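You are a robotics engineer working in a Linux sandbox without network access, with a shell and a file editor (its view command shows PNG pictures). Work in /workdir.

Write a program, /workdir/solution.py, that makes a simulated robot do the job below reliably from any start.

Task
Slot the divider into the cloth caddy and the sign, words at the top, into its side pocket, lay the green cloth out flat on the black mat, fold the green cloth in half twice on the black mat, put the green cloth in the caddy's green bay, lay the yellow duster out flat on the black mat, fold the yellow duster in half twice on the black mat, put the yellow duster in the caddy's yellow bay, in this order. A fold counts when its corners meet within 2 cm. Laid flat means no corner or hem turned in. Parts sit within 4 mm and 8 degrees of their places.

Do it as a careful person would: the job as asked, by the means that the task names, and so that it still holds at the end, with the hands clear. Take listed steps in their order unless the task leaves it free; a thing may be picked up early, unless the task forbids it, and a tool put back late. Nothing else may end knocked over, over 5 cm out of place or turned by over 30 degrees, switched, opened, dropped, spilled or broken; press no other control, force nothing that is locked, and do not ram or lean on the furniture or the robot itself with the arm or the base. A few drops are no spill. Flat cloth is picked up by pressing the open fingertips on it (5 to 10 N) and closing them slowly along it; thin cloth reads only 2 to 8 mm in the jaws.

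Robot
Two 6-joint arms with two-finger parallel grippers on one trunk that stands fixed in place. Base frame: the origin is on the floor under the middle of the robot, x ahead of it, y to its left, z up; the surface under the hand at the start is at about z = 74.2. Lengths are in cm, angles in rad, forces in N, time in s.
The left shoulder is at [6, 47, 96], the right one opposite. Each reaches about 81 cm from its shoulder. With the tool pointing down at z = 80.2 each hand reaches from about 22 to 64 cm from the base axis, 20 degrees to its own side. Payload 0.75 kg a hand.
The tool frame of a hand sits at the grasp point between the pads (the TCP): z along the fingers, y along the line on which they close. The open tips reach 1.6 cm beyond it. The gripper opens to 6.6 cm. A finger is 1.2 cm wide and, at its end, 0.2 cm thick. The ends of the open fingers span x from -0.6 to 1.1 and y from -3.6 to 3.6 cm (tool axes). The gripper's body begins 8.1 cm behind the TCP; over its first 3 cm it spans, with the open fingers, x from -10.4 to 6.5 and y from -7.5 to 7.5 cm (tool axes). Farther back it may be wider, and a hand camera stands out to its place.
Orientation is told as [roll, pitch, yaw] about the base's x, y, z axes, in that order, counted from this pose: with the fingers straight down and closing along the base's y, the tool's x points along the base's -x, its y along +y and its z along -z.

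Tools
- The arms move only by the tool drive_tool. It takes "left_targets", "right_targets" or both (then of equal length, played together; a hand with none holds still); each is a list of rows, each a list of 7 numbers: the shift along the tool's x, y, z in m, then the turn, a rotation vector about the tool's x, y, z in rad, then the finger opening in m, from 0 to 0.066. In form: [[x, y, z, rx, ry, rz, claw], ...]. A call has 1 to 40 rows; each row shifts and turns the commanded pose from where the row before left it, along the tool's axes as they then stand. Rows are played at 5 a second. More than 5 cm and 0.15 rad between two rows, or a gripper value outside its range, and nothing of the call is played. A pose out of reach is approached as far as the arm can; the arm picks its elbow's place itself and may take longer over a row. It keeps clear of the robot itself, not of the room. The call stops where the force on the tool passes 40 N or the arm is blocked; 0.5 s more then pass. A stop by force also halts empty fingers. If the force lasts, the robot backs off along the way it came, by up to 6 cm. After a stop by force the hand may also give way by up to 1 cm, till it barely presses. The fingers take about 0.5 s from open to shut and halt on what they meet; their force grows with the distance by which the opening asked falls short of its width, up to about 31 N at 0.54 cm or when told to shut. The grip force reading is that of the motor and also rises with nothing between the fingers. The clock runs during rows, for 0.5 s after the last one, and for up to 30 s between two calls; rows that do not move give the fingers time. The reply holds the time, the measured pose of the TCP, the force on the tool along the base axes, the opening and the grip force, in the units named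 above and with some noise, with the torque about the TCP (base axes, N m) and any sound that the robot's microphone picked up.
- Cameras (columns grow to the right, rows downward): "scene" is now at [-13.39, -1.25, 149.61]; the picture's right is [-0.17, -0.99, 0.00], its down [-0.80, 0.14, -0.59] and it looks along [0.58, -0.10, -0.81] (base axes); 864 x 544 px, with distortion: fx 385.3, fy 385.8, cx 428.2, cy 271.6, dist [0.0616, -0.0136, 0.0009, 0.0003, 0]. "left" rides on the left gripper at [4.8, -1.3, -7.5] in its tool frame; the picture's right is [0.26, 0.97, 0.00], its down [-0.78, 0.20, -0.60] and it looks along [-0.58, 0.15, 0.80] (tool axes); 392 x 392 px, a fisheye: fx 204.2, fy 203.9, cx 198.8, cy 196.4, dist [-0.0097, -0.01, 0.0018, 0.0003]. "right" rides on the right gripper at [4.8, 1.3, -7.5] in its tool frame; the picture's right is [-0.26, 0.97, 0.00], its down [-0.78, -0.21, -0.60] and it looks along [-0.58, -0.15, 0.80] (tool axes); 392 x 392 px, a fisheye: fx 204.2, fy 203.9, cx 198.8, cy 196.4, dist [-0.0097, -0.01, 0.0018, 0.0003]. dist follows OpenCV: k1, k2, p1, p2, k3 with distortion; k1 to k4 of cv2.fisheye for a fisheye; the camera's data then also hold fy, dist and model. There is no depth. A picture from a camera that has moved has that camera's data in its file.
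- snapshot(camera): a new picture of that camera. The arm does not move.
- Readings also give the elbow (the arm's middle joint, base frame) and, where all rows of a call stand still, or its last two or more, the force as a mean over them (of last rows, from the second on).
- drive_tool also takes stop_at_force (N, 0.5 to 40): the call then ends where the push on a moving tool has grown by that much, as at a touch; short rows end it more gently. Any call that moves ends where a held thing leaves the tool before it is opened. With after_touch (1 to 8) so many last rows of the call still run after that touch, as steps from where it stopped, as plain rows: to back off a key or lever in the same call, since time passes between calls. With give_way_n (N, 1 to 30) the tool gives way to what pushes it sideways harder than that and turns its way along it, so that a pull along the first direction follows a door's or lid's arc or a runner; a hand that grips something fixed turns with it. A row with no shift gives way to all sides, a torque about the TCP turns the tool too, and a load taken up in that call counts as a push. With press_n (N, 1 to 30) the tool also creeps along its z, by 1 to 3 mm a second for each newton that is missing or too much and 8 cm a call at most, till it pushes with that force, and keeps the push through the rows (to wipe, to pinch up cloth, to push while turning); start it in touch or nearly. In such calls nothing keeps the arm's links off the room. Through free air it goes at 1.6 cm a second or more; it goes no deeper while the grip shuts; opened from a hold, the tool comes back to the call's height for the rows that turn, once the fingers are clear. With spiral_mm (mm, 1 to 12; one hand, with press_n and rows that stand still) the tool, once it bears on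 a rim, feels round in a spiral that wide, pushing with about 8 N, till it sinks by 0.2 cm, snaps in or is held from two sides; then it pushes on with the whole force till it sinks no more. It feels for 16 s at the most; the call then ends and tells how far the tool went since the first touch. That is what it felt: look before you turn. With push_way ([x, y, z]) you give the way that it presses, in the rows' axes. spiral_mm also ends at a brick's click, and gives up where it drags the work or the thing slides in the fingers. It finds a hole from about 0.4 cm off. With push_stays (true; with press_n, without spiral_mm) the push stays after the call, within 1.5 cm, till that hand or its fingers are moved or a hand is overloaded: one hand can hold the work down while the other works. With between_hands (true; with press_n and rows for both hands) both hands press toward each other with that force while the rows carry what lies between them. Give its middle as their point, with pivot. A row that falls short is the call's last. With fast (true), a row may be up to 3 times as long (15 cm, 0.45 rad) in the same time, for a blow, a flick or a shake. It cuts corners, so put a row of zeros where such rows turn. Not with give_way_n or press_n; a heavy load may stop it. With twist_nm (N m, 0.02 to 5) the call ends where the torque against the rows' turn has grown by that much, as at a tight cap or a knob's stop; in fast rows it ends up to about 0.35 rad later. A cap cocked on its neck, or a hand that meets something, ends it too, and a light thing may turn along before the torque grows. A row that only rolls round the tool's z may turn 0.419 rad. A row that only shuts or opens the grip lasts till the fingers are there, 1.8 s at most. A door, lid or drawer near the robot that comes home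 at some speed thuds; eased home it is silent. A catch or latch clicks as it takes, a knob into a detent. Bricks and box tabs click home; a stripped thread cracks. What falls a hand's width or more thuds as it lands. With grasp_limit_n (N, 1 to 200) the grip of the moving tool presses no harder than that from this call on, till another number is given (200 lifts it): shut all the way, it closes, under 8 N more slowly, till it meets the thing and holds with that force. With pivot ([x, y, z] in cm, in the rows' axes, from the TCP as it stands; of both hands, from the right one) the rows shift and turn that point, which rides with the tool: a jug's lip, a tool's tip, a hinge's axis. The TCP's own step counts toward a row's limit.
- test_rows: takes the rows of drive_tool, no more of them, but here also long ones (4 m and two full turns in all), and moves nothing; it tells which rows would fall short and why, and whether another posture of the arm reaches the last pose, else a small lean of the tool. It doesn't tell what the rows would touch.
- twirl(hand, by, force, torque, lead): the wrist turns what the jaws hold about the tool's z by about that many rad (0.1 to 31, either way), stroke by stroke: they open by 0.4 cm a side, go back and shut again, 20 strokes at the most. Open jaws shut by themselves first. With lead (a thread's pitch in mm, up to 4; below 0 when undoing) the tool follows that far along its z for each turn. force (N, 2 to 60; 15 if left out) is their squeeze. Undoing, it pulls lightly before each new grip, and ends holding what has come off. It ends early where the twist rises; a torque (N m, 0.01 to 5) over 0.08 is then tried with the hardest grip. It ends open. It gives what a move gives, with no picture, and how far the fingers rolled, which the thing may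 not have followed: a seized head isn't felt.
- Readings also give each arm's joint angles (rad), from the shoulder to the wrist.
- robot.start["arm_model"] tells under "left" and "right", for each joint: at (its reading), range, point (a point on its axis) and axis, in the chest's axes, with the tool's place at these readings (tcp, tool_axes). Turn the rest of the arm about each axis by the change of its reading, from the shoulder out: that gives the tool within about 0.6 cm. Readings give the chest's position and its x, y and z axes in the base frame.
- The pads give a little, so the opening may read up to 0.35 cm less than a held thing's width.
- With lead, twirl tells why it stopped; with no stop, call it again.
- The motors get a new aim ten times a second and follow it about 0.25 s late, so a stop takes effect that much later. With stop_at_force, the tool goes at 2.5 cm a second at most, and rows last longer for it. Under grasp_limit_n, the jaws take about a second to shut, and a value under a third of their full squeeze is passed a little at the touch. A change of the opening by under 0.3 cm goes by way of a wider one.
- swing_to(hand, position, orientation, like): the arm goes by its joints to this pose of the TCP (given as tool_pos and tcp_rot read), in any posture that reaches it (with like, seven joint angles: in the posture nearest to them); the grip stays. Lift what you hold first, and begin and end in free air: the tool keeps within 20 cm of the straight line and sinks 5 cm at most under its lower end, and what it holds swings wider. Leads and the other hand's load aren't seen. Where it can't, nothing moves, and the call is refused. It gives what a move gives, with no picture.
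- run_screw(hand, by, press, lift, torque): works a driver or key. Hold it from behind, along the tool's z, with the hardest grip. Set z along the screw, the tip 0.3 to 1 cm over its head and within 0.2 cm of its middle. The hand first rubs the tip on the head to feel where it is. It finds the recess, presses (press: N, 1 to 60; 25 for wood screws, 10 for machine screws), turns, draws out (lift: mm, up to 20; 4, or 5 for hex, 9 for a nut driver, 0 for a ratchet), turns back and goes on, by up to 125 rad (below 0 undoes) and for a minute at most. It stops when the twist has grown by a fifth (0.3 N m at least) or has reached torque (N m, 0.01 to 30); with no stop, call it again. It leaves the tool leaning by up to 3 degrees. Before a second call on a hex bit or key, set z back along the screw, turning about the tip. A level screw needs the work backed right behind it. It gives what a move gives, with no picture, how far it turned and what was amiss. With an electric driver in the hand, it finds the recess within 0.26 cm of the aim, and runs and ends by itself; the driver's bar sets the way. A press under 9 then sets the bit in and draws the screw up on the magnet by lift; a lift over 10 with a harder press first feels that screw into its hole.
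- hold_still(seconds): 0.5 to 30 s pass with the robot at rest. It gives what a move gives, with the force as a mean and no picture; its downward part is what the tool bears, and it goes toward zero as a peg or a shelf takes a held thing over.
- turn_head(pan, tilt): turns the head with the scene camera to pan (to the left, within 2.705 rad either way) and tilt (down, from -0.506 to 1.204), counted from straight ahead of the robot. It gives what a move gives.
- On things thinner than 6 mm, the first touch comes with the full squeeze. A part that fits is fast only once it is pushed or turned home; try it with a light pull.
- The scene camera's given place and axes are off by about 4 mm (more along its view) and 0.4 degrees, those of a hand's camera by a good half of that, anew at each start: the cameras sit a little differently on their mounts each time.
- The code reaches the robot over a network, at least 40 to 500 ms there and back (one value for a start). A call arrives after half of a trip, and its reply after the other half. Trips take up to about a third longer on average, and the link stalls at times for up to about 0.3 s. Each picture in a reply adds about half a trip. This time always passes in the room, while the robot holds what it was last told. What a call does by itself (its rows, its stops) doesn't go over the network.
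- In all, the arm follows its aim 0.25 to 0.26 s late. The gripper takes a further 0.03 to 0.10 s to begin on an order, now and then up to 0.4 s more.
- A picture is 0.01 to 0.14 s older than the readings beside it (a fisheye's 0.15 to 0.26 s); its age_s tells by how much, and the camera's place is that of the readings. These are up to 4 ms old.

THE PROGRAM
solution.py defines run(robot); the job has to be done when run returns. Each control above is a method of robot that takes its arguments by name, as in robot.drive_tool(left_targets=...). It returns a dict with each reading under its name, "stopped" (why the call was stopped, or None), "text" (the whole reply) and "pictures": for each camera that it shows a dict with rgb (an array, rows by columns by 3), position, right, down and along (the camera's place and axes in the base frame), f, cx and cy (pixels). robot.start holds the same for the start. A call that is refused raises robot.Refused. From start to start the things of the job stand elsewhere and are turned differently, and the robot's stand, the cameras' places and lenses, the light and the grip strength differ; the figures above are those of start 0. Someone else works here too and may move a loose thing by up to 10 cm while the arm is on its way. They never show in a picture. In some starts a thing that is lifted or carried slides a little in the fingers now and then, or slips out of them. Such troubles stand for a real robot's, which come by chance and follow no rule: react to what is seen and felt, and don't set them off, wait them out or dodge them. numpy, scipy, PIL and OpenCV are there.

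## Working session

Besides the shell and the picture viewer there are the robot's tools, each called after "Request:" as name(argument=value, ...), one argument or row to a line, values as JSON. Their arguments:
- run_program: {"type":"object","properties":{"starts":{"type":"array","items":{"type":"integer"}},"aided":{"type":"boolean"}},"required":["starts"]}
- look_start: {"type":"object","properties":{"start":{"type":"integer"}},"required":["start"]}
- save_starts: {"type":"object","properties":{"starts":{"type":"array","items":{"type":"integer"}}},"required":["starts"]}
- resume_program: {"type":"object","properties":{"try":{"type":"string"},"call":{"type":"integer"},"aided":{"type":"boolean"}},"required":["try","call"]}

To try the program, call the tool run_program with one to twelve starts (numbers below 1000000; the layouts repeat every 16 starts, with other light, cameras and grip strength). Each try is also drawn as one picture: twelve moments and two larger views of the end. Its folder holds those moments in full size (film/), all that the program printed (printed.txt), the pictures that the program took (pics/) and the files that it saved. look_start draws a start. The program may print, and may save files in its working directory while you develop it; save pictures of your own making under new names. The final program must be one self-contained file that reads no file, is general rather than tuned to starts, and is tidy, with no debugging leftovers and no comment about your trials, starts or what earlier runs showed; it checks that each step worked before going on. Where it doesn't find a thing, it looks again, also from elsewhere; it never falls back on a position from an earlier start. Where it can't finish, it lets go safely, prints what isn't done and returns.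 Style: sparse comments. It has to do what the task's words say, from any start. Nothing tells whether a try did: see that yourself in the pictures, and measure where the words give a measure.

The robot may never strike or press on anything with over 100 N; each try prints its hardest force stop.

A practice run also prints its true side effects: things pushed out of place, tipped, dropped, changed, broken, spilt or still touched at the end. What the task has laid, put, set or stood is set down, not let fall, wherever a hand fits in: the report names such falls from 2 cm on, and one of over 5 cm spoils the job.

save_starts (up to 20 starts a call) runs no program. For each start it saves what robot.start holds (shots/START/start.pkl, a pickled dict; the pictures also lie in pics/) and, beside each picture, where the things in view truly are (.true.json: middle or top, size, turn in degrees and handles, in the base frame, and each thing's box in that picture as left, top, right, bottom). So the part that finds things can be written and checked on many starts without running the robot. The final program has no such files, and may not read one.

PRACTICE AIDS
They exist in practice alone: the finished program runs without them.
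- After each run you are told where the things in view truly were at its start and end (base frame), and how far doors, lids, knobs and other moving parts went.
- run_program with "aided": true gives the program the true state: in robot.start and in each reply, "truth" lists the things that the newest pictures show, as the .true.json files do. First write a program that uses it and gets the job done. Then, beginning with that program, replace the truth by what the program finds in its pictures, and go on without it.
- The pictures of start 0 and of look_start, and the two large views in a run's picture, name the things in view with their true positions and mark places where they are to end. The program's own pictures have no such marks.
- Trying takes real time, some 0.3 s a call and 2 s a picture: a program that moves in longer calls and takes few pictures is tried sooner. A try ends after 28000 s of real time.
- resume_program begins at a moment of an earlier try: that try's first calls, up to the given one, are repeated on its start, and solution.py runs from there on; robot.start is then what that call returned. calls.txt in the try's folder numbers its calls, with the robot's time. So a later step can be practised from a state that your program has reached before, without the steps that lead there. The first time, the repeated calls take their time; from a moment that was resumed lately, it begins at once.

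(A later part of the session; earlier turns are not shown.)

```bash
cd /workdir && cat src/d_world.py
```

```text
MAT_SIZE = (39.0, 37.0)
TRAY_SIZE = (37.64, 18.64, 4.0)
TRAY_FLOOR = 0.2
BAY_SIZE = 17.4
BAY_OFFSET = {GREEN: -9.6, YELLOW: 9.62}
LABEL_SIZE = (3.96, 10.97)
POCKET, POCKET_SIZE = np.array([0, -10.31, 1.4]), (5.76, 2.0, 2.8)
FINGER = ((1.9, -0.9, 0.9, 0.5), (-2.5, -1.3, 1.5, 2.6), (-3.5, -1.5, 2.3, 4.5), (-6, -2.2, 2.3, 5), (-9, -2.5, 2.0, 5))


class Trouble(Exception):
    pass


def blobs(mask, least):
    """Connected regions of at least so many pixels, largest first."""
    count, labels, stats, _ = cv2.connectedComponentsWithStats(mask.astype(np.uint8), connectivity=4)
    order = 1 + np.argsort(-stats[1:, cv2.CC_STAT_AREA])
    return [labels == k for k in order[:12] if stats[k, cv2.CC_STAT_AREA] >= least]


def disc(radius):
    return cv2.getStructuringElement(cv2.MORPH_ELLIPSE, (2 * int(radius) + 1,) * 2)


def morph(mask, operation, radius):
    return cv2.morphologyEx(mask.astype(np.uint8), operation, disc(radius)) > 0


def finger_mask(view, tool, width):
    mask = np.zeros(view.rgb.shape[:2], np.uint8)
    for side in (-1, 1):
        rings = np.array([[[x, side * (width / 2 + y), z] for x, y in ((x0, -0.15), (x1, -0.15), (x1, y1), (x0, y1))]
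                          for z, x0, x1, y1 in FINGER])
        for a, b in zip(rings, rings[1:]):
            for t in np.arange(4) / 4:
                corners = np.vstack([a + (b - a) * t, a + (b - a) * (t + 0.25)])
                cv2.fillConvexPoly(mask, cv2.convexHull(view.project(tool @ corners).astype(np.int32)), 1)
    rows, columns = np.indices(mask.shape)
    return (mask > 0) | (np.hypot(columns - view.centre[0], rows - view.centre[1]) > view.focal[0]) | (
        rows > view.centre[1] + 0.75 * view.focal[1])


class Plan:
    """A top-down grid over the table."""

    def __init__(self, low, high, step):
        self.low, self.step = np.array(low, float), step
        self.xy = np.stack(np.meshgrid(*(np.arange(a, b, step) for a, b in zip(low, high)), indexing="ij"), -1)

    def classes(self, view, z):
        pixels = view.project(at(self.xy, z)).astype(np.float32)
        return cv2.remap(view.classes, pixels, None, cv2.INTER_NEAREST, borderMode=cv2.BORDER_CONSTANT)

    def cell(self, xy):
        return (np.asarray(xy)[..., :2] - self.low) / self.step

    def value(self, grid, xy, outside=0.0):
        return sample(grid.astype(np.float32), self.cell(xy)[..., ::-1], outside)

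    def fill(self, polygon):
        mask = np.zeros(self.xy.shape[:2], np.uint8)
        cv2.fillPoly(mask, [np.round(self.cell(polygon)[:, ::-1] * 8).astype(np.int32)], 1, shift=3)
        return mask > 0

    def distance(self, mask):
        return cv2.distanceTransform((~mask).astype(np.uint8), cv2.DIST_L2, 5) * self.step


def rectangle(pose, size, margin=0.0):
    return (pose @ at(np.array([[-1, -1], [1, -1], [1, 1], [-1, 1]]) * (np.array(size[:2]) / 2 + margin), 0.0))[:, :2]


def box_distance(points, pose, size):
    beyond = np.abs(pose.inverse() @ points) - np.asarray(size) / 2
    return float((np.linalg.norm(np.maximum(beyond, 0), axis=-1) + np.minimum(beyond.max(-1), 0)).min())


def planar(pose, x):
    return pose.twisted(np.r_[x[0], x[1], 0, 0, 0, x[2]])


def mat_edges():
    return Edges.rectangle(np.zeros(3), MAT_SIZE, DARK, TABLE, 0.7)


def caddy_edges(eye):
    labels = [Edges.rectangle([x, 0, 0.26], LABEL_SIZE, colour, WHITE, 0.5) for colour, x in BAY_OFFSET.items()]
    return Edges(Edges.silhouette(np.array([0, 0, 1.82]), TRAY_SIZE, eye, WHITE, TABLE | DARK, 0.6, foot=0.05),
                 Edges.silhouette(POCKET, POCKET_SIZE, eye, WHITE, TABLE, 0.4, foot=0.05), *labels)


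class World:
    """Cameras and the things that stay: table, mat and caddy."""

    def __init__(self, rig):
        self.rig, self.robot = rig, rig.robot
        self.plan = Plan((12, -85), (92, 85), 0.25)
        self.balance = {}
        self.head_error = np.zeros(6)
        self.mat = self.caddy = self.table = self.edge = self.gaze = None
        self.fitted = []

    def view(self, camera):
        view = View(self.robot.snapshot(camera=camera)["pictures"][camera])
        colour = table_colour(view.rgb)
        self.balance[camera] = self.balance.get(camera, TABLE_COLOUR) if colour is None else colour
        view.balance = self.balance[camera]
        view.classes = classify(view.rgb, view.balance)
        return view

    def overview(self):
        view = self.view("scene")
        view.pos, view.axes = view.pos + self.head_error[:3], turn(self.head_error[3:]) @ view.axes
        return view

    def landmarks(self, eye):
        parts = [(mat_edges(), self.mat), (caddy_edges(self.caddy.inverse() @ eye), self.caddy)]
        parts += [(plate.edges(self.caddy @ plate.seat, eye, 0.6), self.caddy @ plate.seat) for plate in self.fitted[:1]]
        return Edges(*(edges.moved(pose.pos, pose.axes) for edges, pose in parts))

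    def caddy_gap(self, points):
        """Clearance of points from the caddy's walls and its pocket."""
        x, y, z = TRAY_SIZE
        walls = [((0, k * (y / 2 - 0.3)), (x, 0.6, z)) for k in (-1, 1)] + [((k * (x / 2 - 0.3), 0), (0.6, y, z)) for k in (-1, 1)]
        gaps = [box_distance(points, self.caddy @ level(xy, 1.8, 0.0), size) for xy, size in walls]
        return min(gaps + [box_distance(points, self.caddy @ Pose(POCKET), POCKET_SIZE)])

    def bay(self, colour):
        return self.caddy @ Pose([BAY_OFFSET[colour], 0, TRAY_FLOOR])

    def on_mat(self, outline, margin=0.0):
        return (np.abs(self.mat.inverse() @ at(outline.points, SURFACE))[:, :2] < np.array(MAT_SIZE) / 2 + margin).all()

    def glance(self, pan, tilt):
        self.rig.note(self.robot.turn_head(pan=self.gaze[0] + pan, tilt=min(self.gaze[1] + tilt, 1.2)))

    def survey(self):
        for self.gaze in ((0.0, 0.9), (0.0, 1.05), (0.3, 0.85), (-0.3, 0.85)):
            self.glance(0.0, 0.0)
            if self.find_fixtures(self.view("scene")):
                return
        raise Trouble("the mat and the caddy were not found")

    def find_fixtures(self, view):
        plan = self.plan
        classes = plan.classes(view, SURFACE)
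        blue = blobs(morph(classes == TABLE, cv2.MORPH_OPEN, 2), 1500)
        if not blue:
            return False
        top = cv2.boxPoints(cv2.minAreaRect(plan.xy[np.any(blue, 0)].astype(np.float32)))
        self.table = plan.fill(top)
        self.edge = plan.xy[self.table & (np.abs(plan.xy[..., 1]) < 15), 0].min()
        dark = blobs(morph(morph(self.table & (classes == DARK), cv2.MORPH_CLOSE, 2), cv2.MORPH_OPEN, 4), 9000)
        caddy = self.spot_caddy(view)
        if not dark or caddy is None:
            return False
        centre, _, degrees = cv2.minAreaRect(plan.xy[dark[0]].astype(np.float32))
        mat = level(centre, SURFACE, caddy.yaw + wrap(np.radians(degrees) - caddy.yaw, np.pi / 2))
        x, fitted, _ = fit_edges(view, lambda x: mat_edges(), lambda x: lambda p: view.project(planar(mat, x) @ p),
                                 np.zeros(3), [1, 1, 0.05], (8, 4, 2))
        mat, own = planar(mat, x), (mat_edges(), caddy_edges(caddy.inverse() @ view.pos))

        def projector(x):
            # the caddy's points are told from the mat's by their height
            return lambda p: view.project(np.where(p[:, 2:] < -50, planar(mat, x[6:9]) @ (p + 100 * UP), planar(caddy, x[9:]) @ p),
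                                          view.pos + x[:3], turn(x[3:6]) @ view.axes)

        both = Edges(own[0].moved(-100 * UP, np.eye(3)), own[1])
        x, fitted, _ = fit_edges(view, lambda x: both, projector, np.zeros(12),
                                 np.r_[[0.8] * 3, [0.012] * 3, [3, 3, 0.1] * 2], (4, 3, 2, 2))
        self.head_error, self.mat, self.caddy = x[:6], planar(mat, x[6:9]), planar(caddy, x[9:])
        return fitted > 0.5 * len(both.points)

    def spot_caddy(self, view):
        plan = self.plan
        white = blobs(morph(self.table & (plan.classes(view, SURFACE + 2) == WHITE), cv2.MORPH_OPEN, 1), 3000)
        classes = plan.classes(view, SURFACE + TRAY_FLOOR)
        for region in white:
            inside = plan.fill(cv2.convexHull(plan.xy[region].astype(np.float32))[:, 0])
            labels = [blobs(inside & (classes == colour), 200) for colour in (GREEN, YELLOW)]
            if all(labels):
                green, yellow = (plan.xy[found[0]].mean(0) for found in labels)
                return level((green + yellow) / 2, SURFACE, angle_of(yellow - green))
        return None

    def track_caddy(self, view):
        """Follows the caddy in an overview, in case it was moved."""
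        edges = caddy_edges(self.caddy.inverse() @ view.pos)
        best = None
        for guess in (self.caddy, self.spot_caddy(view)):
            if guess is not None:
                x, fitted, _ = fit_edges(view, lambda x: edges, lambda x: lambda p: view.project(planar(guess, x) @ p),
                                         np.zeros(3), [2, 2, 0.1], (8, 4, 2, 2))
                if best is None or fitted > best[0] + 10:
                    best = fitted, planar(guess, x)
        change = self.caddy.twist_to(best[1])
        if best[0] > 70 and (norm(change[:3]) > 0.25 or abs(change[5]) > 0.012):
            self.caddy = best[1]

    def close_up(self, arm, rough=False, learn=True):
        """A picture from a hand, placed by the mat and the caddy where they show."""
        view = self.view(arm.name)
        view.unmasked = view.classes.copy()
        view.classes[finger_mask(view, arm.read, arm.width)] = 0
        mount = arm.read.inverse() @ Pose(view.pos, view.axes)
        basis = arm.error_basis(arm.read)
        expected = basis @ arm.offsets

        def camera(x):
            return arm.read.twisted(x) @ mount

        def projector(x):
            lens = camera(x)
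            return lambda p: view.project(p, lens.pos, lens.axes)

        edges = self.landmarks(camera(expected).pos)
        spread, reaches = ([1.5] * 3 + [0.12] * 3, (32, 20, 12, 6, 3, 2, 2)) if rough else ([1.0] * 3 + [0.04] * 3, (9, 5, 3, 2, 2))
        x, view.fitted, covariance = fit_edges(view, lambda x: edges, projector, expected, spread, reaches)
        view.surprise = x - expected
        plausible = rough or (norm(view.surprise[:3]) < 1.0 and norm(view.surprise[3:]) < 0.05)
        if view.fitted < (90 if rough else 40) or not plausible:
            x, view.fitted = expected, 0
        elif learn and view.fitted >= 90:
            arm.learn(x, covariance / 12)
        lens = camera(x)
        view.pos, view.axes = lens.pos, lens.axes
        view.tool = arm.pose.twisted(x - basis @ arm.offsets)
        return view

    def calibrate(self):
        rig, mat = self.rig, self.mat.pos
        for arm in rig.arms:
            inward = -arm.side * np.pi / 2
            stations = [(mat[0] - 12, 12, 21, 0.6, 0.15), (mat[0] - 12, 13, 14, 1.0, 0.0), (mat[0] + 4, 19, 15, 0.9, 0.3),
                        (mat[0] - 9, 6, 15, 0.55, 0.4), (mat[0] - 10, 16, 16, 0.15, 0.0)]
            seen = 0
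            for x, aside, height, facing, lean in stations:
                pose = Pose([x, mat[1] + arm.side * aside, SURFACE + height], hand_axes(facing * inward, lean), OPEN)
                while not arm.reaches(pose, slack=0.5):
                    pose = pose.shifted(unit(at(arm.shoulder - pose.pos, 0.0)))
                rig.move({arm: pose}, rest=1)
                seen += self.close_up(arm, rough=seen < 3).fitted > 0
            rig.park(arm)
            if seen < 2:
                raise Trouble(f"the {arm.name} hand's camera did not find the mat")
```

```bash
cd /workdir && cat src/e_plates.py
```

```text
class Plate:
    """A rigid slab; its frame is centred, with x along its width, y through it and z up."""

    def __init__(self, name, size, colour, seat=None, mouth=0.0, holds=(), bite=0.0, feet=()):
        self.name, self.size, self.colour = name, np.array(size), colour
        self.seat, self.mouth, self.holds, self.bite, self.feet = seat, mouth, holds, bite, feet
        self.corners = np.array([[x, y, z] for x in (-1, 1) for y in (-1, 1) for z in (-1, 1)]) * self.size / 2
        self.pose = None

    def edges(self, pose, eye, step=0.4):
        return Edges.silhouette(np.zeros(3), self.size, pose.inverse() @ eye, self.colour, ANY ^ self.colour, step)

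    def distance(self, points, pose=None):
        return box_distance(points, self.pose if pose is None else pose, self.size)

    def outline(self, view, pose):
        mask = np.zeros(view.classes.shape, np.uint8)
        pixels = view.project(pose @ self.edges(pose, view.pos, 0.6).points)
        cv2.fillConvexPoly(mask, cv2.convexHull(np.round(np.clip(pixels, -2000, 2000) * 8).astype(np.int32)), 1, shift=3)
        return mask > 0

    def refine(self, view, pose, freedom, spread, reaches):
        """Fits the outline with the pose free to move by the twists in freedom."""
        def placed(x):
            return pose.twisted(x @ freedom)

        x, fitted, _ = fit_edges(view, lambda x: self.edges(placed(x), view.pos),
                                 lambda x: lambda p: view.project(placed(x) @ p), np.zeros(len(spread)), spread, reaches)
        return placed(x), fitted

    def match(self, view, pose, mask, known):
        drawn = self.outline(view, pose) & known
        return (drawn & mask).sum() / max((drawn | mask).sum(), 1)

    def worded(self, view, pose):
        """The pose with its z towards the words, where the picture tells."""
        eye = unit(pose.inverse() @ view.pos)
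        patch = np.array([[x, np.sign(eye[1]) * self.size[1] / 2, z] for x in np.linspace(-1.7, 1.7, 12) for z in np.linspace(0.8, 2.8, 9)])
        grey = np.where(view.classes & (WHITE | DARK | TABLE), np.log(view.rgb.mean(-1) + 5), np.nan).astype(np.float32)
        top, bottom = (np.std(sample(grey, view.project(pose @ (patch * [1, 1, end])))) for end in (1, -1))
        P('   worded', round(eye[1], 2), round(top, 3), round(bottom, 3))
        return pose @ OVER if abs(eye[1]) > 0.3 and bottom > 1.5 * top + 0.02 else pose


def holding_at(pose, held):
    """Tool pose that puts a held thing at pose."""
    return (pose @ held.inverse()).opened(0.0)


ON_TABLE = np.eye(6)[[0, 1, 5]]
STANDING, ON_SIDE, LYING = np.eye(3), turn([0, np.pi / 2, 0]), turn([np.pi / 2, 0, 0])
OVER = Pose(np.zeros(3), turn([0, np.pi, 0]))


class Fitter:
    """Puts the divider and the sign in their places."""

    def __init__(self, world):
        self.world, self.rig = world, world.rig
        self.divider = Plate("divider", (17.8, 1.2, 5.0), RED, level((0, 0), 2.7, np.pi / 2), 3.8, (-3.2, -4.2, -5.2), 0.7,
                             ((3, 0, 0), (-3, 0, 0)))
        self.sign = Plate("sign", (5.0, 1.2, 7.0), WHITE, level((0, -10.32), 3.7, 0.0), 2.8, (0.0, -0.8), 0.2, ((0, 0, -2),))
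        self.plates = (self.divider, self.sign)

    def find(self, plate, view):
        """The plate at rest on the table, or None."""
        world = self.world
        mask = view.classes == plate.colour
        if plate.colour == WHITE:
            tray = world.caddy @ Pose([0, -1, 1.8])
            mask &= ~Plate("caddy", np.add(TRAY_SIZE, (1.5, 3.5, 0.5)), WHITE).outline(view, tray)
            mask = morph(morph(mask, cv2.MORPH_OPEN, 1), cv2.MORPH_CLOSE, 2)
        hiding = RED | GREEN | YELLOW if plate.colour == WHITE else WHITE | GREEN | YELLOW
        best = 0.55, None
        for blob in blobs(mask, 40):
            middle = view.on_plane(np.argwhere(blob)[:, ::-1].mean(0), SURFACE + 2.5)
            if world.plan.value(world.table, middle) < 0.5 or blob.sum() > 150 * (view.focal[0] / norm(middle - view.pos)) ** 2:
                continue
            if plate.colour == RED:
                blob = mask & (ndi.distance_transform_edt(~blob) < 7 * view.focal[0] / norm(middle - view.pos))
            known = blob | ((view.classes > 0) & ((view.classes & hiding) == 0))
            pixels = np.argwhere(blob)[:, ::-1]
            for rest in (STANDING, LYING, ON_SIDE)[:3 if plate is self.sign else 2]:
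                z = SURFACE + np.abs(rest[2] @ plate.size) / 2
                spots = view.on_plane(pixels[::max(1, len(pixels) // 300)], z)
                centre = cv2.minAreaRect(spots[:, :2].astype(np.float32))[0]
                guesses = [Pose(at(centre, z), turn(UP * yaw) @ rest) for yaw in np.arange(0, np.pi, np.pi / 18)]
                if plate.pose is not None and abs(abs(plate.pose.axes[2] @ rest[2]) - 1) < 0.01:
                    guesses.append(plate.pose)
                guesses.sort(key=lambda g: -plate.match(view, g, blob, known))
                for guess in guesses[:3]:
                    pose, _ = plate.refine(view, guess, ON_TABLE, [3, 3, 0.3], (12, 6, 3, 2))
                    score = plate.match(view, pose, blob, known) + 0.03 * (rest is STANDING)
                    if score > best[0]:
                        best = score, pose
        return plate.worded(view, best[1]) if best[1] and plate is self.sign else best[1]

    def look(self):
        view = self.world.overview()
        self.world.track_caddy(view)
        for plate in self.plates:
            plate.pose = self.seated(plate, view) or self.find(plate, view)
        self.cloths = self.world.plan.classes(view, SURFACE + 1) & (GREEN | YELLOW) > 0
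        self.cloths &= ~self.world.plan.fill(rectangle(self.world.caddy, TRAY_SIZE, 2))

    def seated(self, plate, view):
        """The plate's pose if it stands at or just above its seat."""
        seat = self.world.caddy @ plate.seat
        for rise in (0.0, 1.5, 3.0):
            pose, _ = plate.refine(view, seat.raised(rise), np.eye(6), [0.15, 0.15, 2, 0.1, 0.1, 0.02], (5, 3, 2))
            drawn = view.classes[plate.outline(view, pose)]
            drawn = drawn[drawn > 0]
            if len(drawn) > 40 and pose.pos[2] > seat.pos[2] - 0.6 and (drawn == TABLE).mean() < 0.12 and (
                    drawn == plate.colour).mean() > (0.5 if plate is self.sign else 0.75):
                return pose
        return None

    def clearance(self, arm, pose, plate):
        points = pose @ arm.body(pose.grip)
        gaps = [other.distance(points) for other in self.plates if other is not plate and other.pose is not None]
        return min(gaps + [self.world.caddy_gap(points)])

    def grasps(self, arm, plate, pose):
        """Ways of taking a standing plate by its top edge, the best first."""
        found = []
        top = pose.pos[2] + np.abs(pose.axes[2] @ plate.size) / 2
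        for yaw in angle_of(left_of(pose.axes[:, 1])) + np.array([0, np.pi]):
            outward = np.sign(left_of(heading(yaw)) @ heading(arm.bearing(pose.pos)))
            for hold, lean, cant in product(plate.holds, np.arange(0, 0.65, 0.1), (0, 0.1, 0.2, 0.3, 0.4)):
                axes = hand_axes(yaw, lean, cant * outward)
                grasp = Pose(at(pose.pos[:2] + hold * heading(yaw), top - plate.bite), axes, 3.6)
                if arm.reaches(grasp, slack=0.4) and arm.reaches(grasp.raised(5), slack=0.1):
                    gap = min(self.clearance(arm, grasp.raised(z), plate) for z in (0, 2, 4))
                    if gap > 0.3 and (arm is self.rig.left or self.seat_for(plate, self.gripped(grasp, pose))):
                        cost = lean + 3 * cant + 0.15 * abs(hold) + 0.3 * abs(arm.roll(grasp)) + max(1.5 - gap, 0)
                        found.append((cost, grasp))
        return [grasp for _, grasp in sorted(found, key=lambda f: f[0])]

    @staticmethod
    def gripped(tool, pose):
        """The plate's pose in the hand once the pads have squared it up."""
        held = tool.inverse() @ pose
        square = turn(np.cross(held.axes[:, 1], [0, np.sign(held.axes[1, 1]), 0]))
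        return Pose(square @ held.pos * [1, 0, 1], square @ held.axes)

    @staticmethod
    def faced(arm, held, pose, rise):
        """Pose, or pose with the other face to the front, if the hand can lower the plate there; else None."""
        options = []
        for half in (0, np.pi):
            turned = pose @ level((0, 0), 0.0, half)
            tool = turned @ held.inverse()
            if arm.reaches(tool, tool.raised(rise), slack=0.5):
                options.append((abs(arm.roll(tool)), turned))
        return min(options, key=lambda o: o[0])[1] if options else None

    def seat_for(self, plate, held):
        return self.faced(self.rig.right, held, self.world.caddy @ plate.seat, plate.mouth + 3)

    def approach(self, arm, pose):
        here = arm.goal
        height = max(pose.pos[2], SURFACE + 14)
        path = [pose]
        if norm((here.pos - pose.pos)[:2]) > 4:
            over = pose.raised(height - pose.pos[2])
            while not arm.reaches(over) and norm(over.pos - pose.pos) < 20:
                over = over.shifted(unit(at(arm.shoulder - pose.pos, 0.0)))
            path = [here.raised(max(height - here.pos[2], 0))] * int(here.pos[2] < height - 1) + [over, pose]
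        self.rig.move({arm: path})

    def pick(self, arm, plate):
        """Takes the plate and lifts it a little; gives its pose in the hand, or None."""
        rig = self.rig
        for _ in range(3):
            grasps = self.grasps(arm, plate, plate.pose)
            if not grasps:
                return None
            self.approach(arm, grasps[0].raised(5))
            rig.settle(arm)
            view = self.world.close_up(arm)
            expected, plate.pose = plate.pose, self.seated(plate, view) or self.find(plate, view)
            if plate.pose is None or plate.pose.axes[2, 2] < 0.8:
                return None
            if norm(plate.pose.pos - expected.pos) < 1.0 and abs(plate.pose.axes[:, 1] @ expected.axes[:, 1]) > 0.99:
                break
        grasps = self.grasps(arm, plate, plate.pose)
        if not grasps:
            return None
        grasp = grasps[0].twisted(view.tool.twist_to(arm.pose))
        rig.move({arm: [grasp.raised(4), grasp]}, 8)
        rig.settle(arm, within=0.15)
        rig.grip({arm: 1.9})
        rig.grip({arm: 0.0}, 4, rest=2)
        if not self.holding(arm):
            rig.grip({arm: 3.6})
            rig.move({arm: arm.goal.raised(5)})
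            return None
        held = self.gripped(arm.pose, plate.pose)
        rig.move({arm: arm.goal.raised(1.5)}, 6)
        return self.in_hand(arm, plate, held)[0]

    def holding(self, arm):
        return 0.6 < arm.width < 1.6

    def in_hand(self, arm, plate, held):
        """The plate's pose in the hand as the hand's camera shows it, and that picture."""
        if not self.holding(arm):
            return None, None
        view = self.world.close_up(arm, learn=False)
        if plate.colour == RED:
            view.classes = view.unmasked
        freedom = np.kron(np.eye(2), view.tool.axes.T)
        pose = view.tool @ held
        freedom[3:, :3] = np.cross(view.tool.axes.T, pose.pos - view.tool.pos)
        fits = [plate.refine(view, pose, freedom, [1.5, 0.3, 1.5, 0.03, 0.3, 0.03], reaches)
                for reaches in ((6, 3, 2, 2), (24, 16, 8, 4, 2, 2))]
        pose = fits[int(fits[1][1] > fits[0][1] + 3)][0]
        return view.tool.inverse() @ pose, view

    def carry(self, arm, plate, held, target):
        """Lifts the plate over what is in its way and brings it above target."""
        here = arm.goal
        bottom = lambda tool: (tool @ held @ plate.corners)[:, 2].min()
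        height = SURFACE + (8.2 if plate is self.divider else 6.5)
        up = here.raised(max(height - bottom(here), 0))
        while not arm.reaches(up) and norm(up.pos - here.pos) < 14:
            up = up.shifted(0.5 * unit(at(arm.shoulder - here.pos, 0.0)))
        return self.rig.move({arm: [up, target.raised(max(height - bottom(target), 0)), target]}, (10, 15, 8))

    def insert(self, plate, held):
        """Gives the plate's pose in the hand if it is still there."""
        rig, arm, world = self.rig, self.rig.right, self.world
        seat, depth = self.seat_for(plate, held), plate.mouth - TRAY_FLOOR
        if seat is None:
            return held
        in_caddy, aside = world.caddy.inverse() @ seat, Pose([0, -5 * (plate is self.sign), depth + 2.2])
        self.carry(arm, plate, held, holding_at(world.caddy @ aside @ in_caddy, held))
        for attempt in range(4):
            before = world.caddy
            world.track_caddy(world.overview())
            if world.caddy is not before:
                P('   caddy moved',before.twist_to(world.caddy))
                rig.move({arm: holding_at(world.caddy @ aside @ in_caddy, held)}, 8)
            seat, (held, view) = world.caddy @ in_caddy, self.in_hand(arm, plate, held)
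            if held is None or not arm.reaches(*(holding_at(seat.raised(z), held) for z in (0, depth + 1.6))):
                return held
            target = holding_at(seat, held).twisted(view.tool.twist_to(arm.pose))
            rig.move({arm: [target.raised(depth + 1.6), target.raised(depth + 0.7)]}, (6, 3))
            rig.settle(arm, within=0.08, angle=0.007, rounds=6, weights=(1, 1, 0.2))
            if not self.holding(arm):
                return None
            P('   miss',arm.pose.twist_to(target.raised(depth+.7))*[1,1,1,57,57,57],view.fitted)
            rig.move({arm: target.raised(depth - 1.2)}, 2.5, stop_at_force=7)
            P('   down',arm.pose.twist_to(target)*[1,1,1,57,57,57],depth,bool(rig.reply['stopped']),arm.force)
            if attempt > 1 and arm.pose.pos[2] - target.pos[2] > depth - 0.7:
                rig.press({arm: [arm.aim] * 4}, 5, spiral_mm=3)
            if attempt < 2 or 0.15 < arm.pose.pos[2] - target.pos[2] < depth - 0.7:
                rig.press({arm: [arm.aim] * 14}, 7)
                P('   press',arm.pose.twist_to(target)*[1,1,1,57,57,57],arm.force)
            held, view = self.in_hand(arm, plate, held)
            if held is None:
                return None
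            P('   SEAT',(view.tool @ held).twist_to(seat)*[1,1,1,57,57,57],view.fitted)
            if self.misplaced(plate, view.tool @ held, seat) < 0.8 or attempt and arm.pose.pos[2] - target.pos[2] < depth - 1.1:
                rig.grip({arm: 2.4}, 4)
                rig.move({arm: arm.goal.raised(7)}, 10)
                return None
            rise = target.pos[2] + depth + 2.2 - arm.goal.pos[2]
            rig.move({arm: [arm.goal.raised(rise), holding_at(world.caddy @ aside @ in_caddy, held)]}, 6)
        return self.in_hand(arm, plate, held)[0]

    @staticmethod
    def misplaced(plate, pose, seat):
        """How far the worst corner of the plate stands above its place."""
        return (pose @ plate.corners)[:, 2].max() - (seat @ plate.corners)[:, 2].max()

    def stand_on_mat(self, arm, plate, held):
        """Stands the plate where the right hand can take it."""
        rig, world = self.rig, self.world
        free, places = world.plan.distance(self.cloths), []
        for x, y, yaw in product(np.arange(-13, 8, 2.5), np.arange(-9, 10, 3.0), np.radians([70, 90, 110])):
            place = self.faced(arm, held, world.mat @ level((x, y), plate.size[2] / 2, yaw), 6)
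            if place is not None:
                line = place @ np.outer(np.linspace(-0.5, 0.5, 9), [plate.size[0], 0, 0])
                gaps = [p.distance(line) for p in self.plates if p is not plate and p.pose is not None]
                gap = min(gaps + [world.plan.value(free, line).min(),
                                  2 * self.clearance(arm, holding_at(place, held).opened(3.6), plate)])
                if gap > 2:
                    places.append((norm(place.pos - rig.right.shoulder) + 2 * max(6 - gap, 0), place))
        places = [place for _, place in sorted(places, key=lambda p: p[0])]
        place = next((p for p in places if self.grasps(rig.right, plate, p)), places[0] if places else plate.pose)
        self.carry(arm, plate, held, holding_at(place.raised(2), held))
        held = self.in_hand(arm, plate, held)[0]
        if held is not None:
            self.set_down(arm, holding_at(place, held))

    def set_down(self, arm, tool):
        rig = self.rig
        rig.move({arm: tool.raised(1.2)}, 6)
        rig.settle(arm)
        rig.move({arm: tool.raised(-0.7)}, 2.5, stop_at_force=6)
        rig.grip({arm: 3.2}, 3)
        rig.move({arm: arm.goal.raised(5)}, 8)

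    def loose_grasps(self, arm, plate):
        """Ways of taking a fallen plate that leave its top edge free for the other hand, the best first."""
        pose, found = plate.pose, []
        lying = abs(pose.axes[2, 1]) > 0.5
        across = pose.axes[:, 2 * (plate is self.divider) if lying else 1]
        z = max(pose.pos[2] + np.abs(pose.axes[2]) @ plate.size / 2 - 2.0, SURFACE + 0.1)
        for foot, half, lean in product(plate.feet, (0, np.pi), LEANS):
            grasp = tips_at(at(pose @ foot, z), hand_axes(angle_of(left_of(across)) + half, lean), OPEN if lying else 3.6)
            if arm.reaches(grasp, grasp.raised(5), slack=0.2):
                crowded = max(1 - self.clearance(arm, grasp, plate), 0)
                found += [(abs(lean) + 0.3 * abs(arm.roll(grasp)) + crowded, grasp)] * (crowded < 1.2)
        return [grasp for _, grasp in sorted(found, key=lambda f: f[0])]

    def meeting(self, arm, plate, held):
        """Poses in which the other hand takes the plate by its top edge, and the plate's pose in that hand."""
        other, grasps, best = self.rig.other(arm), [], (np.inf, None)
        for pose, yaw, lean in product((held, held @ OVER)[:1 + (plate is self.divider)], (0, np.pi), (0, 0.3, -0.3)):
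            grasp = Pose(at(plate.holds[0] * heading(yaw), plate.size[2] / 2 - plate.bite - 0.2), hand_axes(yaw, lean))
            if gap((arm, Pose(np.zeros(3), grip=OPEN)), (other, (pose @ grasp).opened(5.0))) > 1.0:
                grasps.append((pose @ grasp, grasp.inverse(), abs(lean)))
        for x, yaw, lean, cant in product((37, 42), np.arange(-3, 3, 0.4), np.arange(-0.6, 1.5, 0.25), np.arange(-0.8, 0.9, 0.2)):
            giving = Pose([x, 0, SURFACE + 19], hand_axes(yaw, lean, cant), 0.0)
            for grasp, taken, cost in grasps if arm.slack(giving) > 1.5 else ():
                taking = (giving @ grasp).opened(5.0)
                for hand, pose in ((arm, giving), (other, taking)):
                    cost += 4 * (1 + pose.axes[2, 2]) ** 2 + 0.4 * hand.side * pose.axes[1, 2]
                if cost < best[0] and min(other.slack(taking.shifted(-back * taking.axes[:, 2])) for back in (0, 7)) > 1.5:
                    best = cost, (giving, taking, taken)
        return best[1]

    def hand_over(self, arm, plate, giving, taking, taken):
        rig, other = self.rig, self.rig.other(arm)
        rig.move({arm: giving}, 12)
        rig.move({other: [taking.shifted(-7 * taking.axes[:, 2] + 10 * other.side * np.eye(3)[1]), taking.shifted(-7 * taking.axes[:, 2])]}, 15)
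        rig.settle(arm, other)
        DBG_plate(self, other, 'meet')
        rig.move({other: taking}, 5, stop_at_force=12)
        rig.grip({other: 0.0}, 4, rest=2)
        if not self.holding(other):
            rig.move({other: [other.goal.opened(5.0), other.goal.shifted(-7 * taking.axes[:, 2], 5.0)]}, 8)
            rig.park(other)
            return False
        rig.grip({arm: min(arm.width + 2, OPEN)}, 4)
        rig.move({arm: arm.goal.shifted(-7 * giving.axes[:, 2])}, 8)
        rig.park(arm)
        held = self.in_hand(other, plate, taken)[0]
        if held is not None:
            self.stand_on_mat(other, plate, held)
        return True

    def stand_up(self, plate):
        """Stands a fallen plate on the mat; one that cannot be handed over is laid there."""
        rig = self.rig
        arm = rig.right if self.loose_grasps(rig.right, plate) else rig.left
        own = np.zeros(6)
        for height in (7, 5):
            grasps = self.loose_grasps(arm, plate)
            if not grasps:
                return
            self.approach(arm, grasps[0].raised(height))
            rig.settle(arm)
            view = self.world.close_up(arm)
            plate.pose, own = self.find(plate, view) or plate.pose, view.tool.twist_to(arm.pose)
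            DBG_plate(self, arm, 'loose', view, plate)
        grasp = (self.loose_grasps(arm, plate) or grasps)[0].twisted(own)
        rig.move({arm: grasp.raised(3)}, 6, stop_at_force=10)
        rig.settle(arm, within=0.15)
        rig.move({arm: grasp.raised(-0.3)}, 2.5, stop_at_force=8)
        rig.grip({arm: 0.0}, 4, rest=2)
        held, width = arm.pose.inverse() @ plate.pose.twisted(own), arm.width
        rig.move({arm: arm.goal.raised(3)}, 6)
        rig.move({arm: arm.reaching(arm.goal.tip + 7 * UP, arm.goal.facing)}, 10)
        P('M   loose', arm.name, width, arm.width, held.pos)
        if arm.width < 0.6:
            return
        gripped = np.abs(held.axes[1]) @ plate.size
        meeting = abs(arm.width - gripped) < 0.6 and self.meeting(arm, plate, Pose(held.pos * [1, 0, 1], held.axes))
        if not meeting or not self.hand_over(arm, plate, *meeting):
            down = arm.reaching(at(self.world.mat.pos + [-8, 0, 0], SURFACE), -arm.side * 0.9, cant=0.5 * self.holding(arm), grip=0.0)
            rig.move({arm: [down.raised(14), down.raised(9)]}, 12)
            rig.move({arm: down}, 2.5, stop_at_force=6)
            rig.grip({arm: OPEN}, 4)

    def place(self, plate):
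        rig, world = self.rig, self.world
        for attempt in range(9):
            self.look()
            P('M', plate.name, ROBOT[0].n, ROBOT[0].time, None if plate.pose is None else (plate.pose.pos, round(np.degrees(plate.pose.yaw)), plate.pose.axes[2]), {k: v for k, v in T(('red divider', 'white sign')[plate is self.sign]).items() if k in ('centre', 'tilt', 'yaw')})
            if plate.pose is None:
                world.glance((-0.4, 0.4)[attempt % 2], 0.15)
                self.look()
                world.glance(0.0, 0.0)
                if plate.pose is None:
                    continue
            seat = world.caddy @ plate.seat
            if norm(plate.pose.pos - seat.pos) < 0.5 and self.misplaced(plate, plate.pose, seat) < 0.8:
                world.fitted.append(plate)
                return
            if plate.pose.axes[2, 2] < 0.8:
                self.stand_up(plate)
            else:
                arm = rig.right if self.grasps(rig.right, plate, plate.pose) else rig.left
                held = self.pick(arm, plate)
                if held is not None and arm is rig.right:
                    held = self.insert(plate, held)
                if held is not None:
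                    self.stand_on_mat(arm, plate, held)
                elif plate.pose is not None and plate.pose.axes[2, 2] < 0.8:
                    self.stand_up(plate)
            rig.park()
        raise Trouble(f"the {plate.name} is not in its place")
```

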